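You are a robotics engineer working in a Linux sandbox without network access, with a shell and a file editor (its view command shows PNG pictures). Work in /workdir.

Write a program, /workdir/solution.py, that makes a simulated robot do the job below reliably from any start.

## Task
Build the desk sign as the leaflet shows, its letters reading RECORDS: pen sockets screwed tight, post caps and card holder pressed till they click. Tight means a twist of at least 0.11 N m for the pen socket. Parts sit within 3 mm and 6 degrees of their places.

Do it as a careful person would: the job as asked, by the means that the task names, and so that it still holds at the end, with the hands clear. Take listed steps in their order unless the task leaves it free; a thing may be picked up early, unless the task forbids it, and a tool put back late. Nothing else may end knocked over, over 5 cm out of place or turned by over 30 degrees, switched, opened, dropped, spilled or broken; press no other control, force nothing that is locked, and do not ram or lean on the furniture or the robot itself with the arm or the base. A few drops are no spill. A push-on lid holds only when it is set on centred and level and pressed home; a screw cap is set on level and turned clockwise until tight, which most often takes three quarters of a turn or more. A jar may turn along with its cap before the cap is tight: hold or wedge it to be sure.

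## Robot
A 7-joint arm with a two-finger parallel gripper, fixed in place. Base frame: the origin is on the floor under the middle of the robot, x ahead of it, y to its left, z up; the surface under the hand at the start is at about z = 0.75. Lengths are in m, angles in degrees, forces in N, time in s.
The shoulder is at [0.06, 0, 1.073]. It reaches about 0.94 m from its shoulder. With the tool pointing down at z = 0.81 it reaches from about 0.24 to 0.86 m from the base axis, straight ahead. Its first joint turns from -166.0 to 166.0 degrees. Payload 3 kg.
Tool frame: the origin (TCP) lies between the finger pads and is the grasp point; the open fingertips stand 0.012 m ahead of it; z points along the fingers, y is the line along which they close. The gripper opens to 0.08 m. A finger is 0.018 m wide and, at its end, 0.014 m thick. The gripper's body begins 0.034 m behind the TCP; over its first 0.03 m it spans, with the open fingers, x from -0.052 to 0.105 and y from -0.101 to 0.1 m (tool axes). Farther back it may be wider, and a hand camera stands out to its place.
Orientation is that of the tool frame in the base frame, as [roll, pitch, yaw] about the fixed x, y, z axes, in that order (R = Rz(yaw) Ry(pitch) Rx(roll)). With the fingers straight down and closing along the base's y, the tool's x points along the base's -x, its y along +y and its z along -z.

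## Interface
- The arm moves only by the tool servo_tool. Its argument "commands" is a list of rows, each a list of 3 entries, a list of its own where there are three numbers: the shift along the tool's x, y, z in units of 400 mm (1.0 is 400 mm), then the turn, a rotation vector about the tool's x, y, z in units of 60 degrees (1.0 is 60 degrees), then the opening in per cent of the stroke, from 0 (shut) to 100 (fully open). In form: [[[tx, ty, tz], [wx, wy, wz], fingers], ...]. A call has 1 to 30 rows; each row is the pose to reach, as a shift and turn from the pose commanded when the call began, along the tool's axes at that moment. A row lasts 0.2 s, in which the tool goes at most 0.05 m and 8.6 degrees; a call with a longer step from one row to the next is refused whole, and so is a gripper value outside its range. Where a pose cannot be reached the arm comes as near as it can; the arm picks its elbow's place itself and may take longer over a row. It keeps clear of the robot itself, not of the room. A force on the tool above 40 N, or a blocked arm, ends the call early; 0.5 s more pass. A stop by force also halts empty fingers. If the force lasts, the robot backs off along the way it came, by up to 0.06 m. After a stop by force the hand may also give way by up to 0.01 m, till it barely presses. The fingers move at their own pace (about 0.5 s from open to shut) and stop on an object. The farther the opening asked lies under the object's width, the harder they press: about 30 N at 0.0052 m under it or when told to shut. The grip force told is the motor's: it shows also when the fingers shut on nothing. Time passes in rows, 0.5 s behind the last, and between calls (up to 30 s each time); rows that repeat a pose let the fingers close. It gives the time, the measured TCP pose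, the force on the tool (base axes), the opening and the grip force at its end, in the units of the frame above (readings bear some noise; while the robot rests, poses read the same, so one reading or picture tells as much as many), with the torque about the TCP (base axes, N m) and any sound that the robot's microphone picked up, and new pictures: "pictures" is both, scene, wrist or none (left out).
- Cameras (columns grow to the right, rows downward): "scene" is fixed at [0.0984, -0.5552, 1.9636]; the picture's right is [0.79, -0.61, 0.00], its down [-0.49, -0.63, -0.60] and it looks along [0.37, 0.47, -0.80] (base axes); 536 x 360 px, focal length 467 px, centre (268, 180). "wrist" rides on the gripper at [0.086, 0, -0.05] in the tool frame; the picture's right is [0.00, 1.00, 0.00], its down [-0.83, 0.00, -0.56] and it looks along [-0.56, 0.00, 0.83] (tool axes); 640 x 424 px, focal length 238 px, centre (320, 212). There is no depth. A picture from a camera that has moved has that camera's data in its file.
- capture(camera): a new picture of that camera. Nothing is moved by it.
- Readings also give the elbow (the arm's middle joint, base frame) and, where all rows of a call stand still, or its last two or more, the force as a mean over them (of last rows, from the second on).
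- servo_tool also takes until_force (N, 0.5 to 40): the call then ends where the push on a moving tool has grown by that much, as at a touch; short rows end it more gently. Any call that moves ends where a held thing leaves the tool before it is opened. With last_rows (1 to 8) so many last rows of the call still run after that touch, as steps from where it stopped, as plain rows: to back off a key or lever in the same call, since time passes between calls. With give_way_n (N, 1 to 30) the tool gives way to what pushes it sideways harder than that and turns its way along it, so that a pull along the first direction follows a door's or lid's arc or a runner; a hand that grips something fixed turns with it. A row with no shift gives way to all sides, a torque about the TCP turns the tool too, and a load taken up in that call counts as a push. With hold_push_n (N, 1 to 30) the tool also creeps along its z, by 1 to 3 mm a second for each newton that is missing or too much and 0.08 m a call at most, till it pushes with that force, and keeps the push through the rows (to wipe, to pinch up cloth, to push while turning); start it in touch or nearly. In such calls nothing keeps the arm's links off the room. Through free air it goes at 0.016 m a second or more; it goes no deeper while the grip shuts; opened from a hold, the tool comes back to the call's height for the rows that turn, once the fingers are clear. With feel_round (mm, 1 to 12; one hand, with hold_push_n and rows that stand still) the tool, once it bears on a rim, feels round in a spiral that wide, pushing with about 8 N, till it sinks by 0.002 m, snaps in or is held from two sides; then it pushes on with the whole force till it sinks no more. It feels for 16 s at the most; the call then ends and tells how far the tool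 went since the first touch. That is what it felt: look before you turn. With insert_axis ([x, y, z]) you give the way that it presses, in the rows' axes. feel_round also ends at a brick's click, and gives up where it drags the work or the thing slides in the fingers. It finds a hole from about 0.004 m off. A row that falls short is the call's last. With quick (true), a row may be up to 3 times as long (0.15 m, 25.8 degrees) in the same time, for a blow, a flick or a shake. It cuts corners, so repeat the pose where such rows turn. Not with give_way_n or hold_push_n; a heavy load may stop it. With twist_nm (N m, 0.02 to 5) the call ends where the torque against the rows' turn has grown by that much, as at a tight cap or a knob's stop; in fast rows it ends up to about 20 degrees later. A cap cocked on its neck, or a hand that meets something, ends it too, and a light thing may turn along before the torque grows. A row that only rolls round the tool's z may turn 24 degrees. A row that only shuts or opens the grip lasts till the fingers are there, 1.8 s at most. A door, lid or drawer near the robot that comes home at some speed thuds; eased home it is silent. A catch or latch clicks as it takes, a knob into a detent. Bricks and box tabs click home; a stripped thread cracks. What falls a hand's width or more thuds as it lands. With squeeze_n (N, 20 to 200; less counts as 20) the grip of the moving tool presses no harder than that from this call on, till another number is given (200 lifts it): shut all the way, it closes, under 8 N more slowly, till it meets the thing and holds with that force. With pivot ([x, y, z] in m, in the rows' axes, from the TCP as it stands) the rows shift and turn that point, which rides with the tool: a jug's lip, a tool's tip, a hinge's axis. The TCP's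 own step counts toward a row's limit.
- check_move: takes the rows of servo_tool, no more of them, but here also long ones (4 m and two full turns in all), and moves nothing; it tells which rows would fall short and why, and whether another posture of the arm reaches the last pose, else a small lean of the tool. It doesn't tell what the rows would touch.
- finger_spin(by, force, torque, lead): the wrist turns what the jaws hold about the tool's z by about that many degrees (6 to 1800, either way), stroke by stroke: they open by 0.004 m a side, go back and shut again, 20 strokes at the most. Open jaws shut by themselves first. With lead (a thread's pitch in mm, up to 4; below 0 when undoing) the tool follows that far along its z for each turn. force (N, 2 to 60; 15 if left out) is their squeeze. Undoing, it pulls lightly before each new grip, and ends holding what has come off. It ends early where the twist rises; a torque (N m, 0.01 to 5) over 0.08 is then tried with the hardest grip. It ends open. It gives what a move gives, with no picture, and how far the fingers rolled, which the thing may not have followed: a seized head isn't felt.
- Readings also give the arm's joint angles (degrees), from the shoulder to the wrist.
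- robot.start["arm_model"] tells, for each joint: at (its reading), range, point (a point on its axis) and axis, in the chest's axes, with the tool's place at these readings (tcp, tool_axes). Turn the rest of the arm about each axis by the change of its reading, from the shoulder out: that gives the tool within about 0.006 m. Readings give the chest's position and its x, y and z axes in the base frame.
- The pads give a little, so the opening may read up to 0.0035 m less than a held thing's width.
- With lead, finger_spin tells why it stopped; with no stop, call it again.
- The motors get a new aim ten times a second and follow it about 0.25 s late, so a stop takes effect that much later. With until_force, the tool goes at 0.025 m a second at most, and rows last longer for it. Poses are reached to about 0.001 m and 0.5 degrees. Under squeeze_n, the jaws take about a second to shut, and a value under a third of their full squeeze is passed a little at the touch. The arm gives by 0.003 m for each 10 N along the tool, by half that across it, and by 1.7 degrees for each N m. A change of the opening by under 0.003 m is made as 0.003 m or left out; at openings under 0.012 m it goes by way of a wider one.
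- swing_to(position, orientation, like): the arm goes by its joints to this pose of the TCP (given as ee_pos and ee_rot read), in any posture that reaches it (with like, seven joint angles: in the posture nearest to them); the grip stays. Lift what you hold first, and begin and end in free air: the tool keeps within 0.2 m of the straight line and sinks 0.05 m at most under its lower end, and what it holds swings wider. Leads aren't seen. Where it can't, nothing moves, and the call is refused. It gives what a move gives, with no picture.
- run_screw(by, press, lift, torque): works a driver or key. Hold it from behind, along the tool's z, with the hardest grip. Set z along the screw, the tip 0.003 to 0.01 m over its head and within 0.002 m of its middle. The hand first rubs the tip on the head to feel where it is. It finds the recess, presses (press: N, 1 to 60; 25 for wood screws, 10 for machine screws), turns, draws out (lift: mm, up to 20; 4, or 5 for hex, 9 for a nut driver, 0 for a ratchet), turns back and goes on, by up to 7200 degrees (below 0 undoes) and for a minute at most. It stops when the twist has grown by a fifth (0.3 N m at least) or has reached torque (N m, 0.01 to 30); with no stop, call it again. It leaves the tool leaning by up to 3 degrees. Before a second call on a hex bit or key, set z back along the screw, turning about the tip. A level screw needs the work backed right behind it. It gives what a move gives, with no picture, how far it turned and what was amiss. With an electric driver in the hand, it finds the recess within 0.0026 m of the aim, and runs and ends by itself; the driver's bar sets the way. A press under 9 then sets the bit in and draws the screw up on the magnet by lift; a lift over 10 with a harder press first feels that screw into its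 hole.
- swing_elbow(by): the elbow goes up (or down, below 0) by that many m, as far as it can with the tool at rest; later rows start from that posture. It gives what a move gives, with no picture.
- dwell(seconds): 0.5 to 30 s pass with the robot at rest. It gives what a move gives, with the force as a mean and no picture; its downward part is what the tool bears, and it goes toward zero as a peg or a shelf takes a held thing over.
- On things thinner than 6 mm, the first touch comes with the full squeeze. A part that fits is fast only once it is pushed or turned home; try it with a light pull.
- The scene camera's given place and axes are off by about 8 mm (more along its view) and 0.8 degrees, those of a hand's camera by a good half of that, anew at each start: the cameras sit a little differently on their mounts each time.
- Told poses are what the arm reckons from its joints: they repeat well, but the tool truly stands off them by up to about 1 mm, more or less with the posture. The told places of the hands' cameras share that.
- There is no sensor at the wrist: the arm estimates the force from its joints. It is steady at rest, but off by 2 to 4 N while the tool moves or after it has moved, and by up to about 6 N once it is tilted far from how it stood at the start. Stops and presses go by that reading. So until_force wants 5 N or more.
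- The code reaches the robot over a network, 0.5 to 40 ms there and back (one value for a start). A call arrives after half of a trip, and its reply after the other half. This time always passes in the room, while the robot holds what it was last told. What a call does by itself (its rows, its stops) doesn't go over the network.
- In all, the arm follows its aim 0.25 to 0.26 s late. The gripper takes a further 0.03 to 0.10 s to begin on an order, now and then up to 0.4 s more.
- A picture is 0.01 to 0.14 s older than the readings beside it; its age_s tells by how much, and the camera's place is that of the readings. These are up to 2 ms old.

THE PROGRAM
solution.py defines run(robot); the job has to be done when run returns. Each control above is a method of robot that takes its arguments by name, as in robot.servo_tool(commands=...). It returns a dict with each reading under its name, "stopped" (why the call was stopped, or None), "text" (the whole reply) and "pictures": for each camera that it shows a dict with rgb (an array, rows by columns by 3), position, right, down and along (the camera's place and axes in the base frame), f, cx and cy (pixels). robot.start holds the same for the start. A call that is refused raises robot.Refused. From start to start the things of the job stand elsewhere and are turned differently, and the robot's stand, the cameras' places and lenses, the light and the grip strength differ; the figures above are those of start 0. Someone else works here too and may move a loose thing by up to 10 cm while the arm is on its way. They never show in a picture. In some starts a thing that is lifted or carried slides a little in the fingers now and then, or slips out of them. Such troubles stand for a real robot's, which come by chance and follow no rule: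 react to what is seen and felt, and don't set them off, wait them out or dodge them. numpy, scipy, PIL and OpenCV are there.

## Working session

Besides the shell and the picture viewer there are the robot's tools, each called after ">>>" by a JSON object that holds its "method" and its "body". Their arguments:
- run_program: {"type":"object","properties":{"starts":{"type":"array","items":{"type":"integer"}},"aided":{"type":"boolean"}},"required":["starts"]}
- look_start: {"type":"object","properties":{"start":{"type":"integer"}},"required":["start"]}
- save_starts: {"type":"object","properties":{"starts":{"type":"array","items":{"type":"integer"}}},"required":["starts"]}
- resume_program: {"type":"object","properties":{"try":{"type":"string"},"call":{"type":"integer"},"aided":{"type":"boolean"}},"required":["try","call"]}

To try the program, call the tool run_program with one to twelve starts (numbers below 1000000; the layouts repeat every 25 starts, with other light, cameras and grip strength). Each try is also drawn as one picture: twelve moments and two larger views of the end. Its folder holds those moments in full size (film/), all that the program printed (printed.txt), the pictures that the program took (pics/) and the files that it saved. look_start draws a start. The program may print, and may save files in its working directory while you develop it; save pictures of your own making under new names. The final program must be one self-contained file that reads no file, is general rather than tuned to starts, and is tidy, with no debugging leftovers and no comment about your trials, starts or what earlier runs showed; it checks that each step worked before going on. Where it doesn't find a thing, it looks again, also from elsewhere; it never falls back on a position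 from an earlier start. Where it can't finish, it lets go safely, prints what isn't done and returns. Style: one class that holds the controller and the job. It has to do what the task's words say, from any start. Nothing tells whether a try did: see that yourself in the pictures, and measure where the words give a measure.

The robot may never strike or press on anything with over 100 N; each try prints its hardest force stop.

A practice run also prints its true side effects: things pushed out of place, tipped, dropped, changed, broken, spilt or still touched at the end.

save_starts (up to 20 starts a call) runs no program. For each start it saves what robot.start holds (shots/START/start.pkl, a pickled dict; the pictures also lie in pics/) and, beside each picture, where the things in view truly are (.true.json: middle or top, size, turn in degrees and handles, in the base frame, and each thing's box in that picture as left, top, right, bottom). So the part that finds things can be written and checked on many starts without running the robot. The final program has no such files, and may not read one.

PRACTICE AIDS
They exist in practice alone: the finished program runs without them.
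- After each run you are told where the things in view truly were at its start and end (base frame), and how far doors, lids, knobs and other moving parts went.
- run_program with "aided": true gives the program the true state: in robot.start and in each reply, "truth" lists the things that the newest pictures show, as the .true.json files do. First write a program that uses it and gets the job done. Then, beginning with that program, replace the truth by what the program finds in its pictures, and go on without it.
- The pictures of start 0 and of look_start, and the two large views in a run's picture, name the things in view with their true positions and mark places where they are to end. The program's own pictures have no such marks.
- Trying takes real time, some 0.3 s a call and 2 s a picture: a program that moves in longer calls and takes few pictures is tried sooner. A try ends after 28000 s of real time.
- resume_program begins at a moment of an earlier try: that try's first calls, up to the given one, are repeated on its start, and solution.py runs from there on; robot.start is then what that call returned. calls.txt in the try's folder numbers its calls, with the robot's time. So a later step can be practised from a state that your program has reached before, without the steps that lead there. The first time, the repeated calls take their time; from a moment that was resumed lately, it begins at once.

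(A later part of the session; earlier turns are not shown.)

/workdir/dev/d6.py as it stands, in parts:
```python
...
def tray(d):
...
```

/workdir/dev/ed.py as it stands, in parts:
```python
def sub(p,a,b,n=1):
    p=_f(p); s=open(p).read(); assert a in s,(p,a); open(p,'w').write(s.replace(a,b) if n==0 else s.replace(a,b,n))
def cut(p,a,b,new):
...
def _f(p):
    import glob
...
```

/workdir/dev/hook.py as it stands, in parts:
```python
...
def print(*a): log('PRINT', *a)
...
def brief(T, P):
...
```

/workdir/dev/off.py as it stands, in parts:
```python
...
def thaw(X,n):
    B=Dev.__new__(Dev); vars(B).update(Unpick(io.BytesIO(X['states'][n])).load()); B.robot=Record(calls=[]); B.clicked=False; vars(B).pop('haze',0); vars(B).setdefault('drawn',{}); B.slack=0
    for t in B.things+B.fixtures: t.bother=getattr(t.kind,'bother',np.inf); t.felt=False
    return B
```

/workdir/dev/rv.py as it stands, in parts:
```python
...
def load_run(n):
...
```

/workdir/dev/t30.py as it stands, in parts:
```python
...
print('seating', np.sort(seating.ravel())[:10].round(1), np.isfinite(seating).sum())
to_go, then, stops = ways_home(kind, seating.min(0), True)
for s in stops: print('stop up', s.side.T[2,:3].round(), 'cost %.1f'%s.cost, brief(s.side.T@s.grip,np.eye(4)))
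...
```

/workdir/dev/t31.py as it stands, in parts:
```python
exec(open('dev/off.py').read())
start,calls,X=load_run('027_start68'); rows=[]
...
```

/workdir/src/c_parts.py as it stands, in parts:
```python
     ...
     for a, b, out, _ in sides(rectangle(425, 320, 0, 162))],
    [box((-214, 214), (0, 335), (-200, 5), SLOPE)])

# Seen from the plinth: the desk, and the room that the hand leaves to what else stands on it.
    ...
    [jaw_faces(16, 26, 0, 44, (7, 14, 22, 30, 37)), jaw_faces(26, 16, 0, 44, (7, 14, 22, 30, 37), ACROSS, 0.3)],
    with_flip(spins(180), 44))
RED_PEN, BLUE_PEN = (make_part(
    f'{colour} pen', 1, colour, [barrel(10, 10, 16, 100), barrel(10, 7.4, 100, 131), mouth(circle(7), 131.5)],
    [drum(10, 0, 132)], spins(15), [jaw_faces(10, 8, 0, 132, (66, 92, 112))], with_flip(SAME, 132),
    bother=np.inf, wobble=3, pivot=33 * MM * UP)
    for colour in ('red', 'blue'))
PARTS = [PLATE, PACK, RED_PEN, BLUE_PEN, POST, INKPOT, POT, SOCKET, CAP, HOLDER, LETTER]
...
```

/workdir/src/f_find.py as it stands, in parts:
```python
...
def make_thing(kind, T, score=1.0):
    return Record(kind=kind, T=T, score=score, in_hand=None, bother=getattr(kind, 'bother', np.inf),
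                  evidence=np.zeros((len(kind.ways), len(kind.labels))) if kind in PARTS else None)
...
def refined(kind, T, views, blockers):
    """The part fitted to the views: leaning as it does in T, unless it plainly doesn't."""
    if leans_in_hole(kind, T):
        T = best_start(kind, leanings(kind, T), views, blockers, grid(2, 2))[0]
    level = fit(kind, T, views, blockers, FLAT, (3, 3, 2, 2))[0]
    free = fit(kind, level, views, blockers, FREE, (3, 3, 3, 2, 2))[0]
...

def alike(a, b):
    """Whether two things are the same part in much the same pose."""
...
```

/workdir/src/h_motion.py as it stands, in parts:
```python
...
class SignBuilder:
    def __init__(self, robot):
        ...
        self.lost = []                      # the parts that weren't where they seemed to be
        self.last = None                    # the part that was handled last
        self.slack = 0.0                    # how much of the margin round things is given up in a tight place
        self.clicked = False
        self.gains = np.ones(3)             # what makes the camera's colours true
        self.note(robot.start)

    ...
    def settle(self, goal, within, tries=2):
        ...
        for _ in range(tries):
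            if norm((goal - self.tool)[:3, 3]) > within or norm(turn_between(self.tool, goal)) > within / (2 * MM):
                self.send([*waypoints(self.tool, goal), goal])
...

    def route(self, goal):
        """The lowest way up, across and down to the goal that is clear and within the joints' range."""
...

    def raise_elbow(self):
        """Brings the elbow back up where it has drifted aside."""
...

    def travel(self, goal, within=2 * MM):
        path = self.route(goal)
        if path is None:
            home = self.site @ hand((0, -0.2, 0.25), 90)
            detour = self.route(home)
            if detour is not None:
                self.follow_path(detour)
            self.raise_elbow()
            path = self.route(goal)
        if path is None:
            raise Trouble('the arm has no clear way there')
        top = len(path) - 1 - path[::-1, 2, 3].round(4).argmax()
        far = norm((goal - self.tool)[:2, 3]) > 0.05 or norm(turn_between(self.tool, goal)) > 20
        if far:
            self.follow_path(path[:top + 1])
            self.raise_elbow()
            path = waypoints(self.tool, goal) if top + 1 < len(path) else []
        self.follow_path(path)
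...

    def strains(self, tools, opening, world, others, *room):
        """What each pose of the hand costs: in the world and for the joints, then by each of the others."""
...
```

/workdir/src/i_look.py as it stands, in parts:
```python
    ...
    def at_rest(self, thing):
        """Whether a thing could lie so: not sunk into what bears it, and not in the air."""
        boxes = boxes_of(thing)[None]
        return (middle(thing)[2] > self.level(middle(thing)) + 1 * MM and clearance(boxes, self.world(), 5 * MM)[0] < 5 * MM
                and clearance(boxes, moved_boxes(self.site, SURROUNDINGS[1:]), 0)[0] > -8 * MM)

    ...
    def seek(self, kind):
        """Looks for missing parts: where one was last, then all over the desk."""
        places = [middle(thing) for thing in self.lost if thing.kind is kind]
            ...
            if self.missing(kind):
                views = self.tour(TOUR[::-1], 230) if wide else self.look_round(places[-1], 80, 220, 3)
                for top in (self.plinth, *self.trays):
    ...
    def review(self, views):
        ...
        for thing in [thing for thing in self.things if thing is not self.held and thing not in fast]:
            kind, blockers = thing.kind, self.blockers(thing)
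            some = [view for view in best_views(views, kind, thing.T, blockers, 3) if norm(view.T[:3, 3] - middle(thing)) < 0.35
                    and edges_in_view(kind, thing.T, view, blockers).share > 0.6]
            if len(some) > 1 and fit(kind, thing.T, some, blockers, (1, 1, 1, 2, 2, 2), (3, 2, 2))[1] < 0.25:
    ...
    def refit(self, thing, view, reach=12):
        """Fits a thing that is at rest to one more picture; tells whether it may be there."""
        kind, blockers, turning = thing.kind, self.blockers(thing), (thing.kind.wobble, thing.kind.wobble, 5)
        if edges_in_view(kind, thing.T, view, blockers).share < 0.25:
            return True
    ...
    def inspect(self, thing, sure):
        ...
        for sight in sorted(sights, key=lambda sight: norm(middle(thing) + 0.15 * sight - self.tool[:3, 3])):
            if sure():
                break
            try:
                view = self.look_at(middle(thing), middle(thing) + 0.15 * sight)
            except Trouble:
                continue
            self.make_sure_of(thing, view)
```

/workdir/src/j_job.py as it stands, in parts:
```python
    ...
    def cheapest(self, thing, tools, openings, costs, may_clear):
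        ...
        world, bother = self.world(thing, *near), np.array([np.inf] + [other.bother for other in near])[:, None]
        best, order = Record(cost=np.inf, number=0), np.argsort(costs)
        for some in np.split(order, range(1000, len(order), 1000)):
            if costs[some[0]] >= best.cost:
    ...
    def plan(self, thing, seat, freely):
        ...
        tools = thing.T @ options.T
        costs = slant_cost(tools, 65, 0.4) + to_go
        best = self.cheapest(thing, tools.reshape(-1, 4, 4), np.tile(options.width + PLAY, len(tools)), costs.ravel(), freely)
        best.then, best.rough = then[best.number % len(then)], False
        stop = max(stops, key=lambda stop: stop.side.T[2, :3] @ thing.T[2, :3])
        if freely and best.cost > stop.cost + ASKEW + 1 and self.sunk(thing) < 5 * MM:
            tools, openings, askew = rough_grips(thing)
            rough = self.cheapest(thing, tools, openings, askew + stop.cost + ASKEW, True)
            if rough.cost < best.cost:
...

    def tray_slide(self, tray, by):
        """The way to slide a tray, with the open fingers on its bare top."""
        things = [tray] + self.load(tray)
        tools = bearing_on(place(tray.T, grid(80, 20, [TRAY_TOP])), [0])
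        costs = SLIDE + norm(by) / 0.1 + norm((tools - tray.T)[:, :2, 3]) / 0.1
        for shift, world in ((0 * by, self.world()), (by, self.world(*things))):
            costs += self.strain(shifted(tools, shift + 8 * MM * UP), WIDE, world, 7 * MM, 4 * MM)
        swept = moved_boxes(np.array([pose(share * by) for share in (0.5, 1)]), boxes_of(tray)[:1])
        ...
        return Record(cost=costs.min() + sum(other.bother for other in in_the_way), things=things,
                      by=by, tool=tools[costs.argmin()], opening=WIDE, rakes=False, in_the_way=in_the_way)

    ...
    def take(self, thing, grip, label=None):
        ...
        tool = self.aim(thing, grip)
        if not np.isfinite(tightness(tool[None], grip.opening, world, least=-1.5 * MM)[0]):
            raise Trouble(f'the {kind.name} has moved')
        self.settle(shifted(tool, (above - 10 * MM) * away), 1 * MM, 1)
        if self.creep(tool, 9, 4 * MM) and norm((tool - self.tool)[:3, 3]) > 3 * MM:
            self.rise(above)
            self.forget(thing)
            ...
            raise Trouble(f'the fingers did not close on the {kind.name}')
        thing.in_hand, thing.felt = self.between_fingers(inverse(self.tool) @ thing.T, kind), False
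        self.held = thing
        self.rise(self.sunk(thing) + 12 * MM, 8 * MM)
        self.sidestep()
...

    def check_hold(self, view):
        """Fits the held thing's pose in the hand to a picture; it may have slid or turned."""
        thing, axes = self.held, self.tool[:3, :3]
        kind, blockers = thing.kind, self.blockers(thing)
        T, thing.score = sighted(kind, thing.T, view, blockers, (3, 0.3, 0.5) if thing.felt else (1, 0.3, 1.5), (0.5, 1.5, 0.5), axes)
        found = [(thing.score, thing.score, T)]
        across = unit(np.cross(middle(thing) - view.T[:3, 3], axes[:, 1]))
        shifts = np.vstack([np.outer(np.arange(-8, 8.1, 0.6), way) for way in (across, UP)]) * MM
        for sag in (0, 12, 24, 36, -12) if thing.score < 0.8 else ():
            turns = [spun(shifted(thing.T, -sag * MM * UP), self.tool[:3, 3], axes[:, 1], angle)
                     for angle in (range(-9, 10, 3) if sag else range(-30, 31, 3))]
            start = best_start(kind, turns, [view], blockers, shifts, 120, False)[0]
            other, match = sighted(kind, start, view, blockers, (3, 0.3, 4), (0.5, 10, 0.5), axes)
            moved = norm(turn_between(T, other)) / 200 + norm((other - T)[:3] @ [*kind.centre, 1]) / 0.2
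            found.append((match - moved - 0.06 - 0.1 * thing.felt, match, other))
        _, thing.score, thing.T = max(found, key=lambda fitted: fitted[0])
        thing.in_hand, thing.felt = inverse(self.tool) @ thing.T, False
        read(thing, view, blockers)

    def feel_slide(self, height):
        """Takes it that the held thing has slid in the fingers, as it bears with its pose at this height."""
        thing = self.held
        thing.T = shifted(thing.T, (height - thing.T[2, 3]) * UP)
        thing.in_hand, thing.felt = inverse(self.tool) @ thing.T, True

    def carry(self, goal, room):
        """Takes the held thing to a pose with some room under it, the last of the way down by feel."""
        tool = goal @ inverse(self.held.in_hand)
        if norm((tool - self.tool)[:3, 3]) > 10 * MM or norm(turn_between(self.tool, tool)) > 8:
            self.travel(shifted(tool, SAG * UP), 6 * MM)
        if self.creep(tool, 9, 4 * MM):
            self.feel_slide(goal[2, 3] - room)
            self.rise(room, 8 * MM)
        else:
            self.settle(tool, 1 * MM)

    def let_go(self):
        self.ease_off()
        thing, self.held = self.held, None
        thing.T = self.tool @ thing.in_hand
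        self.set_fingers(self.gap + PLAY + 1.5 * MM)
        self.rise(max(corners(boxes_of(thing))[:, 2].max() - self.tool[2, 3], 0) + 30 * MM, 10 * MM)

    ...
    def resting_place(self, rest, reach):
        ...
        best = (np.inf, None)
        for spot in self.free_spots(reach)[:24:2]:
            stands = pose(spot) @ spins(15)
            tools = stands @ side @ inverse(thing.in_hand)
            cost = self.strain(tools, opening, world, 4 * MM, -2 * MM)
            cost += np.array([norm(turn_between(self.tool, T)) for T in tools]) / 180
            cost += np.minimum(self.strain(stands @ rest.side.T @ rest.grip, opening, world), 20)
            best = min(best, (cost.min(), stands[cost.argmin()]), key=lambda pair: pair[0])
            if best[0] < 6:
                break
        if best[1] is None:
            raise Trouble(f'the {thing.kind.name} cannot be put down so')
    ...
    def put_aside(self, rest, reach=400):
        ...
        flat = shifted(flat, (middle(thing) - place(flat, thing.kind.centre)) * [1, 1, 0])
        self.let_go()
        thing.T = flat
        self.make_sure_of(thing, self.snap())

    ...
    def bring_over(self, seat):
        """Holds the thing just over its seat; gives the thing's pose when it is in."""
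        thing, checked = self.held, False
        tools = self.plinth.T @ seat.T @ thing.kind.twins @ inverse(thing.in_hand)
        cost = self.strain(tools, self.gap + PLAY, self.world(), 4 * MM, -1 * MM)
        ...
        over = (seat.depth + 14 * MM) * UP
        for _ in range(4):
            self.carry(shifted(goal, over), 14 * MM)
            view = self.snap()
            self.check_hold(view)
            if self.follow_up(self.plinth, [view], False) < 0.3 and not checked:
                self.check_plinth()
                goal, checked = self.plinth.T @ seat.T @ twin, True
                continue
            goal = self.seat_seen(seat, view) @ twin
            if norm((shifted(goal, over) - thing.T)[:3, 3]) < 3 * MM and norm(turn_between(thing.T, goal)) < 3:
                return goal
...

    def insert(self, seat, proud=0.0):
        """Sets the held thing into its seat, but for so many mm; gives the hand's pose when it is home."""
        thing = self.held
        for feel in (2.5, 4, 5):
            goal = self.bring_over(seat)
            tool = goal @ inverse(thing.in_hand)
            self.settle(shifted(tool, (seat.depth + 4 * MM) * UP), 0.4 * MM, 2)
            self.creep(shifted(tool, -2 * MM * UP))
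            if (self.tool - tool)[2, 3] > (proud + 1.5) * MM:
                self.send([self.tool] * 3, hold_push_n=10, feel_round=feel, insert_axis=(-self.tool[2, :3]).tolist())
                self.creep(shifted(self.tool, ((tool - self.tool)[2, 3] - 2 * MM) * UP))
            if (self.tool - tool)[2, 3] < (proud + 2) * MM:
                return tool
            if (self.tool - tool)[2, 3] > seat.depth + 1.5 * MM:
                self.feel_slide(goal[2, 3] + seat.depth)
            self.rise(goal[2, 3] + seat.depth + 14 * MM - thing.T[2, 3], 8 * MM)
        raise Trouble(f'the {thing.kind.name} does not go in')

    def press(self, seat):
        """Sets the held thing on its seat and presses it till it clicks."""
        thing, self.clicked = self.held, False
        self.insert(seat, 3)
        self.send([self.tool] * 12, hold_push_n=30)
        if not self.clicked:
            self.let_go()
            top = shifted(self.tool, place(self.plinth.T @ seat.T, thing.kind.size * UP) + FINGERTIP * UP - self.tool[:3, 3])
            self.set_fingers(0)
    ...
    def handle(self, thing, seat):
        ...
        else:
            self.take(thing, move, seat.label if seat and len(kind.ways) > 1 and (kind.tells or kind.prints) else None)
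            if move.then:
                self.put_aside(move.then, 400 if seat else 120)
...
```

View /workdir/v/a.png

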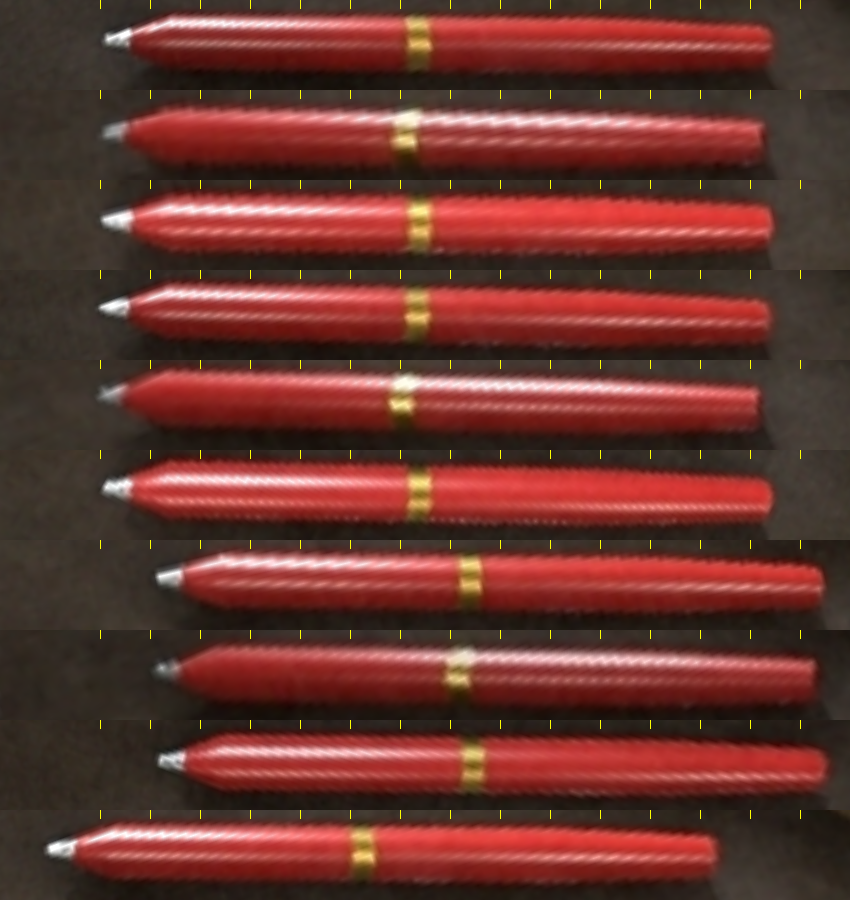

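```bash
cd /workdir; cp -r src /tmp/src_027; cat > /tmp/e1.py <<'EOF'
exec(open('dev/ed.py').read())
# ---- parts
sub('c',"""    with_flip(spins(180), 44))
RED_PEN""","""    with_flip(spins(180), 44), probes=(7, 40))
PEN_EDGES = [barrel(2, 10, 1, 13), barrel(10.4, 10.2, 14, 90), barrel(10, 7.4, 92, 131), mouth(circle(7), 131.5),
             *(edge_rows([*a, z], [*b, z], out, out, HOLLOW) for a, b, out, _ in sides(circle(10.4)) for z in (60, 65))]
RED_PEN""")
sub('c',"""    f'{colour} pen', 1, colour, [barrel(10, 10, 16, 100), barrel(10, 7.4, 100, 131), mouth(circle(7), 131.5)],
    [drum(10, 0, 132)], spins(15), [jaw_faces(10, 8, 0, 132, (66, 92, 112))], with_flip(SAME, 132),
    bother=np.inf, wobble=3, pivot=33 * MM * UP)
""","""    f'{colour} pen', 1, colour, PEN_EDGES, [drum(10, 0, 132)], spins(15), [jaw_faces(10, 8, 0, 132, (66, 92, 112))],
    with_flip(SAME, 132), bother=np.inf, wobble=3, pivot=33 * MM * UP)
""")
sub('c',"""    [box((-214, 214), (0, 335), (-200, 5), SLOPE)])
""","""    [box((-214, 214), (0, 335), (-200, 5), SLOPE)], core=box((-170, 170), (0, 335), (-200, 5), SLOPE))
""")
# ---- finding
sub('f',"in_hand=None, bother","in_hand=None, laid=0, bother")
sub('f','''    """The part fitted to the views: leaning as it does in T, unless it plainly doesn't."""
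    if leans_in_hole(kind, T):
        T = best_start(kind, leanings(kind, T), views, blockers, grid(2, 2))[0]
''','''    """The part fitted to the views: leaning as it does in T, unless it plainly doesn't. A pen may lie either way."""
    if leans_in_hole(kind, T):
        T = best_start(kind, leanings(kind, T), views, blockers, grid(2, 2))[0]
    elif kind.wobble > 1:
        T = fit(kind, T, views, blockers, FLAT, (4, 4, 3, 2))[0]
        T = best_start(kind, T @ kind.ways, views, blockers, np.outer(np.arange(-25, 26) * MM, T[:3, 2]), 200)[0]
''')
# ---- motion
sub('h',"""        self.last = None  ""","""        self.failed = []                    # the poses of the hand in which it failed to take a part
        self.last = None  """)
sub('h',"""        self.clicked = False
        self.gains""","""        self.clicked = False
        self.chance = np.random.default_rng(0)
        self.gains""")
cut('h',"    def route(self, goal):","    def raise_elbow",'''    def crossings(self, goal):
        """The stops on the ways across to a goal: level ones from low to high, then ones that draw a stretched arm in."""
        ends = (self.tool, goal)
        for height in max(goal[2, 3], self.tool[2, 3]) + np.array([0, 1, 2, 3, 4, 5, 6, 8, 10, 13, 16, 20]) * 0.015:
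            a, b = (shifted(T, (height - T[2, 3]) * UP) for T in ends)
            yield [a, b]
            yield [a, *(hand(T[:3, 3], yaw_and_lean(T)[0]) for T in (a, b)), b]
        for lifts, height in itertools.product(itertools.product((0.09, 0.04, 0), repeat=2), (0.2, 0.3)):
            a, b = (shifted(T, lift * UP) for T, lift in zip(ends, lifts))
            drawn_in = [T[:2, 3] * min(0.7 / norm(T[:2, 3]), 1) for T in ends]
            yield [a, *(hand([*p, DESK + height], yaw_and_lean(T)[0]) for p, T in zip(drawn_in, ends)), b]

    def route(self, goal):
        """The first way up and across that is clear and within the joints' range; it ends over the goal."""
        world, movers, haze = self.world(), self.movers(), NO_BOXES
        if norm((goal - self.tool)[:2, 3]) > 0.12:
            movers, haze = np.vstack([movers, moved_boxes(pose(-SAG * self.tool[2, :3]), self.load_boxes())]), self.haze()
        for stops, long_way in itertools.product(self.crossings(goal), (False, True)):
            legs = [(p, q, 2 * k == len(stops)) for k, (p, q) in enumerate(zip([self.tool, *stops], stops))]
            if all(clearance(moved_boxes(waypoints(p, q, long_way and main, 0.015), movers),
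                             np.vstack([world, haze[:main]]), 8 * MM).min() >= 8 * MM for p, q, main in legs[1:]):
                path = [T for p, q, main in legs if not np.allclose(p, q, atol=1e-4) for T in waypoints(p, q, long_way and main)]
                trail, miss = follow(self.arm, [self.joints], np.array([*path, *waypoints(stops[-1], goal)])[:, None])
                room = joint_room(self.arm, np.vstack([self.joints, trail[:, 0]]))
                if miss < 0.003 and room.min() >= min(0, room[0] - 0.5) and arm_clearance(self.arm, trail[:, 0], world).min() > 0:
                    return path
        return None

''')
cut('h',"    def travel(self","    def strains",'''    def travel(self, goal, within=2 * MM):
        path = self.route(goal)
        if path is None:
            self.follow_path(self.route(self.site @ hand((0, -0.2, 0.25), 90)) or [])
            self.raise_elbow()
            path = self.route(goal)
        if path is None:
            raise Trouble('the arm has no clear way there')
        if norm((goal - self.tool)[:2, 3]) > 0.05 or norm(turn_between(self.tool, goal)) > 20:
            self.follow_path(path)
            self.raise_elbow()
            path = []
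        over = path[-1] if path else self.tool
        self.follow_path(path + list(waypoints(over, goal)) * bool(norm((goal - over)[:3, 3]) > 1 * MM))
        self.settle(goal, within)

''')
# ---- looking
sub('i',"""        boxes = boxes_of(thing)[None]
        return (middle""","""        boxes = boxes_of(thing)[None]
        solid = [moved_boxes(top.T, LEAFLET.core) for top in self.fixtures if top.kind is LEAFLET]
        return (middle""")
sub('i',"clearance(boxes, moved_boxes(self.site, SURROUNDINGS[1:]), 0)[0] > -8 * MM)","clearance(boxes, np.vstack([moved_boxes(self.site, SURROUNDINGS[1:]), *solid]), 0)[0] > -8 * MM)")
sub('i','''where one was last, then all over the desk."""''','''where one was last, then all over the desk, each time from other places."""''')
sub('i',"""                views = self.tour(TOUR[::-1], 230) if wide""","""                stops = TOUR[::-1] + self.chance.uniform(-50, 50, (len(TOUR), 1, 2))
                views = self.tour(stops, 230) if wide""")
sub('i',"""        kind, blockers, turning = thing.kind, self.blockers(thing), (thing.kind.wobble, thing.kind.wobble, 5)
""","""        kind, blockers = thing.kind, self.blockers(thing)
        turning = (kind.wobble, kind.wobble, 5) if leans_in_hole(kind, thing.T) else (0.01, 0.01, 5)
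""")
# ---- job
sub('j',"""        best, order = Record(cost=np.inf, number=0), np.argsort(costs)
""","""        for T in self.failed:
            costs = costs + 2 * ((norm((tools - T)[:, :3, 3]) < 15 * MM) & (np.einsum('nij,ij->n', tools[:, :3, :3], T[:3, :3]) > 2.9))
        best, order = Record(cost=np.inf, number=0), np.argsort(costs)
""")
sub('j',"""        costs = slant_cost(tools, 65, 0.4) + to_go
""","""        stop = max(stops, key=lambda stop: stop.side.T[2, :3] @ thing.T[2, :3])
        costs = slant_cost(tools, 65, 0.4) + to_go + REGRIP * thing.laid * (then == stop)
""")
sub('j',"""        stop = max(stops, key=lambda stop: stop.side.T[2, :3] @ thing.T[2, :3])
        if freely""","""        if freely""")
sub('j',"""askew + stop.cost + ASKEW, True)""","""askew + stop.cost + ASKEW + REGRIP * thing.laid, True)""")
cut('j',"    def tray_slide","        costs = SLIDE + norm(by)",'''    def tray_slide(self, tray, by):
        """The way to draw a tray with the open fingers on its bare top, or to push it back by its front."""
        things, pushed = [tray] + self.load(tray), by @ self.site[:3, 1] > 0
        tools = bearing_on(place(tray.T, grid(80, 20, [TRAY_TOP])), [0])
        if pushed:
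            tools = tray.T @ np.array([hand((x, -0.136, FINGERTIP + 3 * MM), yaw) for x in (0, -0.03, 0.03) for yaw in (90, -90)])
''')
sub('j',"opening=WIDE, rakes=False, in_the_way","opening=WIDE, rakes=pushed, in_the_way")
sub('j',"""        if not np.isfinite(tightness(tool[None], grip.opening, world, least=-1.5 * MM)[0]):
""","""        if np.isinf(tightness(tool[None], grip.opening, world, least=-1.5 * MM)[0]) or postures(self.arm, [tool])[1] < 1:
""")
sub('j',"""        if self.creep(tool, 9, 4 * MM) and norm((tool - self.tool)[:3, 3]) > 3 * MM:
""","""        if all(self.creep(tool, force, 4 * MM) and norm((tool - self.tool)[:3, 3]) > 3 * MM for force in (9, 6)):
""")
sub('j',"""        thing.in_hand, thing.felt = self.between_fingers(inverse(self.tool) @ thing.T, kind), False
        self.held = thing
""","""        thing.in_hand = thing.gripped = self.between_fingers(inverse(self.tool) @ thing.T, kind)
        self.held, thing.felt = thing, False
""")
cut('j',"    def check_hold","    def feel_slide",'''    def check_hold(self, view):
        """Fits the held thing's pose in the hand to a picture; it may have turned or slid, but hardly upward."""
        thing, axes = self.held, self.tool[:3, :3]
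        kind, blockers, gripped = thing.kind, self.blockers(thing), self.tool @ thing.gripped

        def risen(T):
            return max(((T - gripped) @ inverse(thing.gripped))[2, 3] - 2 * MM, 0) / 0.03
        T, match = sighted(kind, thing.T, view, blockers, (3, 0.3, 0.5) if thing.felt else (1, 0.3, 1.5), (0.5, 1.5, 0.5), axes)
        found = [(match - risen(T), match, T)]
        across = unit(np.cross(middle(thing) - view.T[:3, 3], axes[:, 1]))
        shifts = np.vstack([np.outer(np.arange(-8, 8.1, 0.6), way) for way in (across, UP)]) * MM
        starts = [(thing.T, 30), (gripped, 3)] + [(shifted(thing.T, -sag * MM * UP), 9) for sag in (12, 24, 36)]
        for start, swing in starts if found[0][0] < 0.8 else ():
            turns = [spun(start, self.tool[:3, 3], axes[:, 1], angle) for angle in range(-swing, swing + 1, 3)]
            start = best_start(kind, turns, [view], blockers, shifts, 120, False)[0]
            other, match = sighted(kind, start, view, blockers, (3, 0.3, 4), (0.5, 10, 0.5), axes)
            moved = norm(turn_between(T, other)) / 200 + norm((other - T)[:3] @ [*kind.centre, 1]) / 0.2
            found.append((match - risen(other) - moved - 0.06 - 0.1 * thing.felt, match, other))
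        _, thing.score, thing.T = max(found, key=lambda fitted: fitted[0])
        thing.in_hand, thing.felt = inverse(self.tool) @ thing.T, False
        read(thing, view, blockers)

    def square_up(self):
        """Stands the held plate on the free desk, which levels it, and grips it anew as high as at first."""
        thing, world = self.held, self.world()
        thing.in_hand = thing.gripped
        stands = np.array([pose(spot) @ turn('z', heading(thing.T[:3, 0])) for spot in self.free_spots(400)[:40]])
        tools = stands @ inverse(thing.in_hand)
        cost = self.strain(tools, WIDE / 2, world) + np.arange(len(tools)) / 10
        cost[clearance(moved_boxes(stands, thing.kind.boxes), world[1:], 20 * MM) < 20 * MM] = np.inf
        if np.isinf(cost.min()):
            raise Trouble(f'there is no room to stand the {thing.kind.name}')
        tool = tools[cost.argmin()]
        self.rise(0.04)
        self.travel(shifted(tool, 0.09 * UP))
        self.creep(shifted(tool, 30 * MM * UP), 15, 4 * MM)
        self.creep(shifted(tool, -6 * MM * UP), 15, 1.5 * MM)
        self.ease_off()
        self.set_fingers(self.gap + 8 * MM)
        self.held = None
        self.creep(tool, 9, 3 * MM)
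        self.set_fingers(0)
        self.held = thing
        self.feel_slide(self.site[2, 3])
        self.rise(0.02)
        self.check_hold(self.snap())
        thing.gripped = thing.in_hand

''')
sub('j',"""        thing.T = shifted(thing.T, (height - thing.T[2, 3]) * UP)
        thing.in_hand, thing.felt""","""        thing.T = self.tool @ thing.in_hand
        thing.T = shifted(thing.T, (height - thing.T[2, 3]) * UP)
        thing.in_hand, thing.felt""")
sub('j',"""        for spot in self.free_spots(reach)[:24:2]:
            stands = pose(spot) @ spins(15)
            tools = stands @ side @ inverse(thing.in_hand)
            cost = self.strain(tools, opening, world, 4 * MM, -2 * MM)
""","""        for rank, spot in enumerate(self.free_spots(reach)[:24:2]):
            stands = pose(spot) @ spins(15)
            tools = stands @ side @ inverse(thing.in_hand)
            cost = self.strain(tools, opening, world, 4 * MM, -2 * MM) / 2 + rank / 4
""")
sub('j',"""            if best[0] < 6:
                break
""","""            if best[0] < rank / 4 + 1:
                break
""")
sub('j',"""        self.let_go()
        thing.T = flat
""","""        self.let_go()
        thing.T, thing.laid = flat, (thing.laid + 1) * (flat[2, :3] @ thing.lay[2, :3] > 0.9)
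""")
sub('j',"""        self.held, thing.felt = thing, False
""","""        self.held, thing.felt, thing.lay = thing, False, thing.T
""")
sub('j',"""            self.check_hold(view)
            if self.follow_up(self.plinth""","""            self.check_hold(view)
            if thing.kind is PLATE and not squared and (thing.score < 0.5 or not same_pose(thing.in_hand, thing.gripped, 1.5, 1)):
                self.square_up()
                squared = True
                continue
            if self.follow_up(self.plinth""")
sub('j',"        thing, checked = self.held, False\n","        thing, checked, squared = self.held, False, False\n")
sub('j',"        for _ in range(4):\n            self.carry(shifted(goal, over)","        for _ in range(5):\n            self.carry(shifted(goal, over)")
cut('j',"    def insert(self","    def press",'''    def insert(self, seat, proud=0.0):
        """Sets the held thing into its seat, but for so many mm; gives the hand's pose when it is home."""
        thing, bottom = self.held, np.inf
        for feel in (2.5, 4, 5):
            goal = self.bring_over(seat)
            tool, sank = goal @ inverse(thing.in_hand), False
            self.settle(shifted(tool, (seat.depth + 4 * MM) * UP), 0.4 * MM, 2)
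            self.creep(shifted(tool, -2 * MM * UP))
            if (self.tool - tool)[2, 3] > (proud + 1.5) * MM:
                sank = self.send([self.tool] * 3, hold_push_n=10, feel_round=feel, insert_axis=(-self.tool[2, :3]).tolist())
                self.creep(shifted(self.tool, ((tool - self.tool)[2, 3] - 2 * MM) * UP))
            short = (self.tool - tool)[2, 3]
            if short < (proud + 2) * MM:
                return tool
            if sank and abs(self.tool[2, 3] - bottom) < 1 * MM and seat.how == 'insert' and thing.kind is not PLATE:
                self.feel_slide(goal[2, 3])
                return self.tool
            bottom = self.tool[2, 3] if sank else np.inf
            if short > seat.depth + 1.5 * MM and thing.kind is not PLATE:
                self.feel_slide(goal[2, 3] + seat.depth)
            self.rise(max(goal[2, 3] + seat.depth - thing.T[2, 3], 0) + 14 * MM, 8 * MM)
            if thing.kind is PLATE:
                self.square_up()
        raise Trouble(f'the {thing.kind.name} does not go in')

''')
sub('j',"""            self.take(thing, move, seat.label if seat and len(kind.ways) > 1 and (kind.tells or kind.prints) else None)
""","""            self.failed.append(thing.T @ move.T)
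            self.take(thing, move, seat.label if seat and len(kind.ways) > 1 and (kind.tells or kind.prints) else None)
            self.failed.pop()
""")
sub('j',"""            if sure():
                return thing
        raise""","""            if sure():
                return thing
            if thing.evidence.max() < 1:
                if any(alike(thing, other) for other in self.lost):
                    self.handle(thing, None)
                else:
                    self.forget(thing)
                break
        raise""")
cut('j',"        thing = self.held\n        if not thing:","        stops = ways_home",'''        thing = self.held
        if not thing:
            self.set_fingers(self.gap + 6 * MM)
            self.rise(np.clip(DESK + 0.13 - self.tool[2, 3], 0, 0.04))
            return
        self.rise(self.sunk(thing) + 10 * MM, 8 * MM)
        if thing.kind is PLATE:     # it could not be taken up again if it fell flat
            return
''')
sub('f',"def alike(a, b):",'''def same_pose(A, B, mm, degrees):
    return norm((A - B)[:3, 3]) < mm * MM and norm(turn_between(A, B)) < degrees


def alike(a, b):''')
sub('j',"if norm((shifted(goal, over) - thing.T)[:3, 3]) < 3 * MM and norm(turn_between(thing.T, goal)) < 3:","if same_pose(shifted(goal, over), thing.T, 3, 3):")
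sub('j',"if norm((tool - self.tool)[:3, 3]) > 10 * MM or norm(turn_between(self.tool, tool)) > 8:","if not same_pose(tool, self.tool, 10, 8):")
sub('h',"if norm((goal - self.tool)[:3, 3]) > within or norm(turn_between(self.tool, goal)) > within / (2 * MM):","if not same_pose(goal, self.tool, within / MM, within / MM / 2):")
# dev defaults
sub('dev/off.py',"t.felt=False","t.felt=False; vars(t).setdefault('laid',0); vars(t).setdefault('gripped',t.in_hand); vars(t).setdefault('lay',t.T)\n    vars(B).setdefault('failed',[]); vars(B).setdefault('chance',np.random.default_rng(0))")
EOF
python /tmp/e1.py && cat dev/t7.py | head -40; grep -n "hold .*" runs/027_start*/log.txt | wc -l; grep -h -A14 "TAKE.*name plate" runs/027_start*/log.txt | grep "hold #"
```

```text
# best possible margin of a straddling grip on the hard things, by kind of obstacle
_n2=__name__; __name__='y'
exec(open('dev/t6.py').read()); __name__=_n2
def scene2(s):
    if os.path.exists(f'v/state{s}.pkl'):
        return thaw({'states':{0:open(f'v/state{s}.pkl','rb').read()}},0)
    return scene(s)
def tools_of(t,P):
    c=middle(t); R=(Rotation.from_euler('z',P[:,:1],degrees=True)*Rotation.from_euler('x',P[:,2:3],degrees=True)*Rotation.from_euler('y',180-P[:,1:2],degrees=True)).as_matrix()
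    T=np.tile(np.eye(4),(len(P),1,1)); T[:,:3,:3]=R; T[:,:3,3]=c-np.einsum('nij,nj->ni',R,np.c_[P[:,3],0*P[:,3],P[:,4]]*MM); return T
def margins(B,t,P,groups):
    T=tools_of(t,P); ax=np.abs(T[:,:3,1]@t.T[:3,2]); op=np.minimum(48*ax+22*np.sqrt(1-ax**2),(22+30*ax)/np.sqrt(1-ax**2+1e-6))*MM+PLAY
    fb=moved_boxes(T,finger_boxes(op)); hb=moved_boxes(T,HAND_BODY); out={}
    for n,g in groups.items():
        out['f:'+n]=clearance(fb,g,.02)/MM+3; out['b:'+n]=clearance(hb,g,.02)/MM
    q,sp=postures(B.arm,T); w=forward(B.arm,q)[0]; out['ik']=np.where(sp>-90,sp,-10-norm((w-T)[:,:3,3])/MM)
    out['arm']=arm_clearance(B.arm,q,np.vstack(list(groups.values())))/MM
    return T,op,out
LO,HI=np.array([-999,-60,-20,-6,-4]),np.array([999,60,20,6,9])
def optimise(B,t,groups):
    r=np.random.default_rng(0); P=r.uniform([0,*LO[1:]],[360,*HI[1:]],(1500,5)); sc=np.array([20,12,8,4,4.])
    for it in range(7):
        T,op,m=margins(B,t,P,groups); v=np.min(list(m.values()),0); o=np.argsort(-v)
        if it==6: break
        el=P[o[:60 if it<3 else 15]]; P=np.vstack([el,np.clip(el[r.integers(len(el),size=600)]+r.normal(size=(600,5))*sc*.65**it,LO,HI)])
    k=o[0]; return v[k],P[k],op[k],{n:round(float(x[k]),0) for n,x in m.items() if x[k]<v[k]+2.5}
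if __name__=='__main__':
  for s in map(int,sys.argv[1:]):
    B=scene2(s)
    for t in B.loose(SOCKET):
        p=place(inverse(B.site),middle(t))/MM
        if p[1]<60 or abs(t.T[2,2])>.9: continue
        sur=moved_boxes(B.site,SURROUNDINGS); lf=[f for f in B.fixtures if f.kind is LEAFLET]
        G={'desk':sur[:1],'keep':sur[1:],'leaf':boxes_of(*lf),'tray':boxes_of(*B.trays,B.plinth)}
        a=heading((inverse(B.site)@t.T)[:3,2])%180; tr=inverse(B.site)@B.trays[1].T; L=inverse(B.site)@lf[0].T
        print(s,'at %.0f %.0f %.0f axis %.0f r %.3f'%(*p,a,norm(middle(t)[:2]-B.arm.points[0][:2])),'tray %.0f %.0f %.0f'%(*tr[:2,3]/MM,heading(tr[:3,0])),'leaf %.0f %.0f %.0f'%(*L[:2,3]/MM,heading(L[:3,0])))
        for name,more in (('bare',{}),('all',{o.kind.name+str(k):boxes_of(o) for k,o in enumerate(B.things) if o is not t and norm(middle(o)-middle(t))<.22})):
            v,P,op,m=optimise(B,t,{**G,**more}); print('     %s %.1f yaw %.0f tilt %.0f lean %.0f open %.0f'%(name,v,wrap(P[0]-heading(B.site[:3,0])),P[1],P[2],op/MM),m,flush=True)
            if v<0: break
329
   hold #235 0.65 [0.1 0.3 0.5 | -0.1 0.2 -0.2]
   hold #248 0.75 [-0.3 -0.3 -1.2 | 0.2 -0.7 0.1]
   hold #273 0.73 [2.3 0.2 5.1 | -0.3 3.8 -0.2]
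   hold #275 0.62 [-0.1 0.1 -0.5 | -0.0 -0.3 -0.2]
   hold #231 0.62 [-0.1 -0.2 -0.3 | -0.1 -0.3 -0.0]
   hold #245 0.66 [-0.3 0.5 -0.9 | -0.1 -0.5 -0.3]
   hold #222 0.72 [0.2 -0.2 1.0 | 0.2 0.7 0.2]
   hold #307 0.72 [-0.2 0.4 -0.7 | -0.1 -0.3 -0.3]
   hold #272 0.62 [-0.2 0.1 -1.1 | -0.1 -0.7 -0.2]
   hold #255 0.67 [-0.1 0.1 -0.6 | -0.0 -0.5 -0.1]
```

```bash
cd /workdir; cat > /tmp/e2.py <<'EOF'
exec(open('dev/ed.py').read())
sub('j',"""        stop = max(stops, key=lambda stop: stop.side.T[2, :3] @ thing.T[2, :3])
        costs = slant_cost(tools, 65, 0.4) + to_go + REGRIP * thing.laid * (then == stop)
""","""        stop = max(stops, key=lambda stop: stop.side.T[2, :3] @ thing.T[2, :3])
        same = [side for side in steady_sides(kind) if ((side.T @ kind.twins)[:, 2, :3] @ stop.side.T[2, :3]).max() > 0.9]
        again = REGRIP * thing.laid * bool(seat)       # what it costs more to lay it down as it lies now
        costs = slant_cost(tools, 65, 0.4) + to_go + [again * bool(rest and rest.side in same) for rest in then]
""")
sub('j',"askew + stop.cost + ASKEW + REGRIP * thing.laid, True)","askew + stop.cost + ASKEW + again, True)")
sub('j',"thing.T, thing.laid = flat, (thing.laid + 1) * (flat[2, :3] @ thing.lay[2, :3] > 0.9)","thing.T, thing.laid = flat, thing.laid + 1")
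sub('j',"self.held, thing.felt, thing.lay = thing, False, thing.T","self.held, thing.felt = thing, False")
sub('j',"""        self.held = None
        self.creep(tool, 9, 3 * MM)
        self.set_fingers(0)
        self.held = thing
""","""        self.creep(tool, 9, 3 * MM)
        self.set_fingers(0)
""")
sub('j',"thing.gripped, 1.5, 1)","thing.gripped, 2, 1.3)")
EOF
python /tmp/e2.py; cat > dev/t32.py <<'EOF'
exec(open('dev/off.py').read())
start,calls,X=load_run('027_start62'); B=thaw(X,152); seat=SEATS[1]; P=B.site
t=B.lost[-1]; B.things.append(t); t.bother=6; t.laid=0; print(brief(t.T,P), middle(t), norm(middle(t)[:2]-B.arm.points[0][:2]))
for flip in (0,):
    t.T=squared_up(t); o=grips(t.kind); tools=(t.T@o.T); c=slant_cost(tools,65,.4).ravel(); tools=tools.reshape(-1,4,4)[np.isfinite(c)]; op=np.tile(o.width+PLAY,len(o.T))[np.isfinite(c)]
    ti=tightness(tools,op,B.world(t)); ok=np.isfinite(ti); print(len(tools),ok.sum(), np.isfinite(tightness(tools,op,B.world(t)[:1])).sum())
    tools=tools[ok]; q,sp=postures(B.arm,tools); miss=norm((forward(B.arm,q)[0]-tools)[:,:3,3])
    for k in np.lexsort((miss,-sp))[:8]: print(brief(tools[k],P),'%.1f'%ti[ok][k],q[k].round(),sp[k].round(),(miss[k]*1000).round())
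print(B.arm.limits.T)
EOF
OMP_NUM_THREADS=1 python dev/t32.py
```

```text
(379.2 257.6 10.9 | -90.0 0.0 172.6) [ 0.92037043 -0.41520919  0.76088951] 0.9552245407458498
2556 635 718
(374.4 220.2 16.6 | 180.0 -45.0 82.6) 2.6 [ -37.   86.   28.   40.   -4.   15. -216.] -99.0 59.0
(376.4 235.7 21.3 | 180.0 -30.0 82.6) 0.0 [ -30.   88.   16.   26.   -8.   37. -203.] -99.0 77.0
(376.4 235.7 21.3 | -180.0 30.0 -97.4) 0.4 [-31.  88.  16.  27.  -8.  37. -23.] -99.0 77.0
(376.1 233.3 19.4 | 180.0 -45.0 82.6) 0.1 [ -30.   98.   21.   20.   -1.   25. -213.] -99.0 82.0
(376.7 237.7 17.8 | 180.0 -30.0 82.6) 0.6 [ -32.   82.   16.   40.   -8.   30. -202.] -99.0 87.0
(376.7 237.7 17.8 | -180.0 30.0 -97.4) 1.8 [-33.  80.  16.  44.  -8.  28. -22.] -99.0 90.0
(375.7 230.7 22.5 | 180.0 -15.0 82.6) 0.0 [ -31.   86.   17.   27.  -17.   54. -193.] -99.0 105.0
(375.7 230.7 22.5 | -180.0 15.0 -97.4) 0.0 [-31.  86.  18.  25. -16.  55. -13.] -99.0 106.0
[[-164.  164.]
 [ -99.   99.]
 [-164.  164.]
 [   6.  174.]
 [-164.  164.]
 [ -33.  179.]
 [-209.  119.]]
```

```bash
cd /workdir; cat dev/t21.py; (OMP_NUM_THREADS=1 python dev/t28.py 027_start47 027_start48 027_start49 027_start51 027_start57 027_start62 > /tmp/a.txt 2>&1 &  OMP_NUM_THREADS=1 python dev/t28.py 027_start64 027_start66 027_start67 027_start68 027_start69 027_start85 > /tmp/b.txt 2>&1; wait); cat /tmp/a.txt /tmp/b.txt | cut -c1-400
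```

```text
exec(open('dev/off.py').read())
ims=[]
for a in sys.argv[1:]:
    run,n=a.split(':'); n=int(n); start,calls,X=load_run(run)
    B=thaw(X,max(k for k in X['states'] if k<=n)); T,name=next((T,name) for m,name,T in X['trace'] if m==n and name!='plinth'); kind=next(k for k in PARTS if k.name==name)
    view=view_of(calls,n,B.mount); view.gains=B.gains
    im,M=crop(view,place(T,kind.centre),36 if kind is not POST else 60,420); dots(im,M,kind,T,view); cv2.putText(im,a,(2,12),0,.45,(0,255,255)); ims.append(im)
    print(a,np.round((inverse(view.tool)@T)[:3,3]/MM,1),np.round(B.mount[:3,3]/MM,1),view.f)
sheet(ims,3)
027_start47 14s missing [] odd [] low []
027_start48 20s missing [('clip pot', 1)] odd [] low [('letter', '0.48'), ('letter', '0.43'), ('letter', '0.50')]
027_start49 15s missing [] odd [] low [('letter', '0.54'), ('letter', '0.52'), ('red pen', '0.45'), ('blue pen', '0.44'), ('letter', '0.40')]
027_start51 15s missing [] odd [] low [('pen socket', '0.52')]
027_start57 15s missing [] odd [] low []
027_start62 14s missing [] odd [] low [('red pen', '0.52'), ('blue pen', '0.52')]
027_start64 14s missing [] odd [] low []
027_start66 17s missing [] odd [] low [('letter', '0.50'), ('clip pot', '0.49')]
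027_start67 16s missing [] odd [] low []
027_start68 15s missing [] odd [] low []
027_start69 14s missing [] odd [] low [('red pen', '0.53')]
027_start85 15s missing [] odd [] low []
```

```bash
cd /workdir; cat > dev/t33.py <<'EOF'
exec(open('dev/off.py').read())
OLD=np.vstack([barrel(10, 10, 16, 100), barrel(10, 7.4, 100, 131), mouth(circle(7), 131.5)]); NEW=RED_PEN.edges
ims=[]
for r in sys.argv[1:]:
    start,calls,X=load_run(r); out=[]
    for n,name,T in X['trace']:
        if not name.endswith('pen') or calls[n-1][0]!='capture': continue
        B=thaw(X,max(k for k in X['states'] if k<=n)); kind=next(k for k in PARTS if k.name==name); t=next((t for t in B.things if t.kind is kind),None)
        v=view_of(calls,n,B.mount); v.gains=B.gains; bl=B.blockers(t); s=[]
        for e in (OLD,NEW):
            kind.edges=e; U,m=sighted(kind,T,v,bl,(1,1,1),(1,1,1)); s.append(m)
        out.append('%d:%.2f>%.2f(%.1f)'%(n,*s,norm(place(U,[0,0,0])-place(T,[0,0,0]))/MM))
        if len(ims)<8 and len(out) in (2,3,5): im,M=crop(v,place(U,kind.centre),75,400); dots(im,M,kind,U,v); ims.append(im)
    print(r,' '.join(out[:14]))
sheet(ims,4)
EOF
OMP_NUM_THREADS=1 python dev/t33.py 027_start47 027_start57 027_start64 027_start67 027_start85 027_start49
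```

```text
027_start47 537:0.79>0.75(1.2) 540:0.76>0.65(0.5) 547:0.68>0.66(0.2) 554:0.73>0.62(2.0) 558:0.81>0.75(0.5) 561:0.67>0.71(1.1) 568:0.90>0.66(1.8) 570:0.89>0.78(0.5) 579:0.89>0.72(0.7) 587:0.92>0.77(1.0) 595:0.68>0.60(3.0)
027_start57 578:0.57>0.59(0.9) 581:0.74>0.69(0.2) 587:0.70>0.63(1.7) 594:0.69>0.67(1.7) 598:0.75>0.73(1.6) 601:0.63>0.52(0.3) 609:0.76>0.68(1.9) 615:0.75>0.66(1.5)
027_start64 559:0.80>0.78(0.9) 562:0.82>0.79(1.2) 568:0.76>0.72(0.4) 575:0.49>0.47(1.4) 579:0.85>0.78(1.2) 582:0.83>0.77(0.7) 589:0.83>0.75(1.0) 596:0.75>0.63(2.1)
027_start67 655:0.79>0.76(2.2) 658:0.65>0.51(0.4) 664:0.70>0.57(2.3) 671:0.70>0.58(0.4) 675:0.78>0.73(2.1) 678:0.66>0.59(0.9) 685:0.75>0.70(0.9) 691:0.69>0.67(0.5)
027_start85 566:0.78>0.73(1.5) 569:0.77>0.73(2.7) 613:0.71>0.63(0.1) 616:0.68>0.52(2.6) 623:0.88>0.63(0.3) 625:0.83>0.83(0.5) 627:0.84>0.83(0.9) 634:0.62>0.50(2.1) 638:0.91>0.72(2.3) 641:0.96>0.92(0.5) 658:0.68>0.66(1.6) 664:0.60>0.53(0.7)
027_start49 
```

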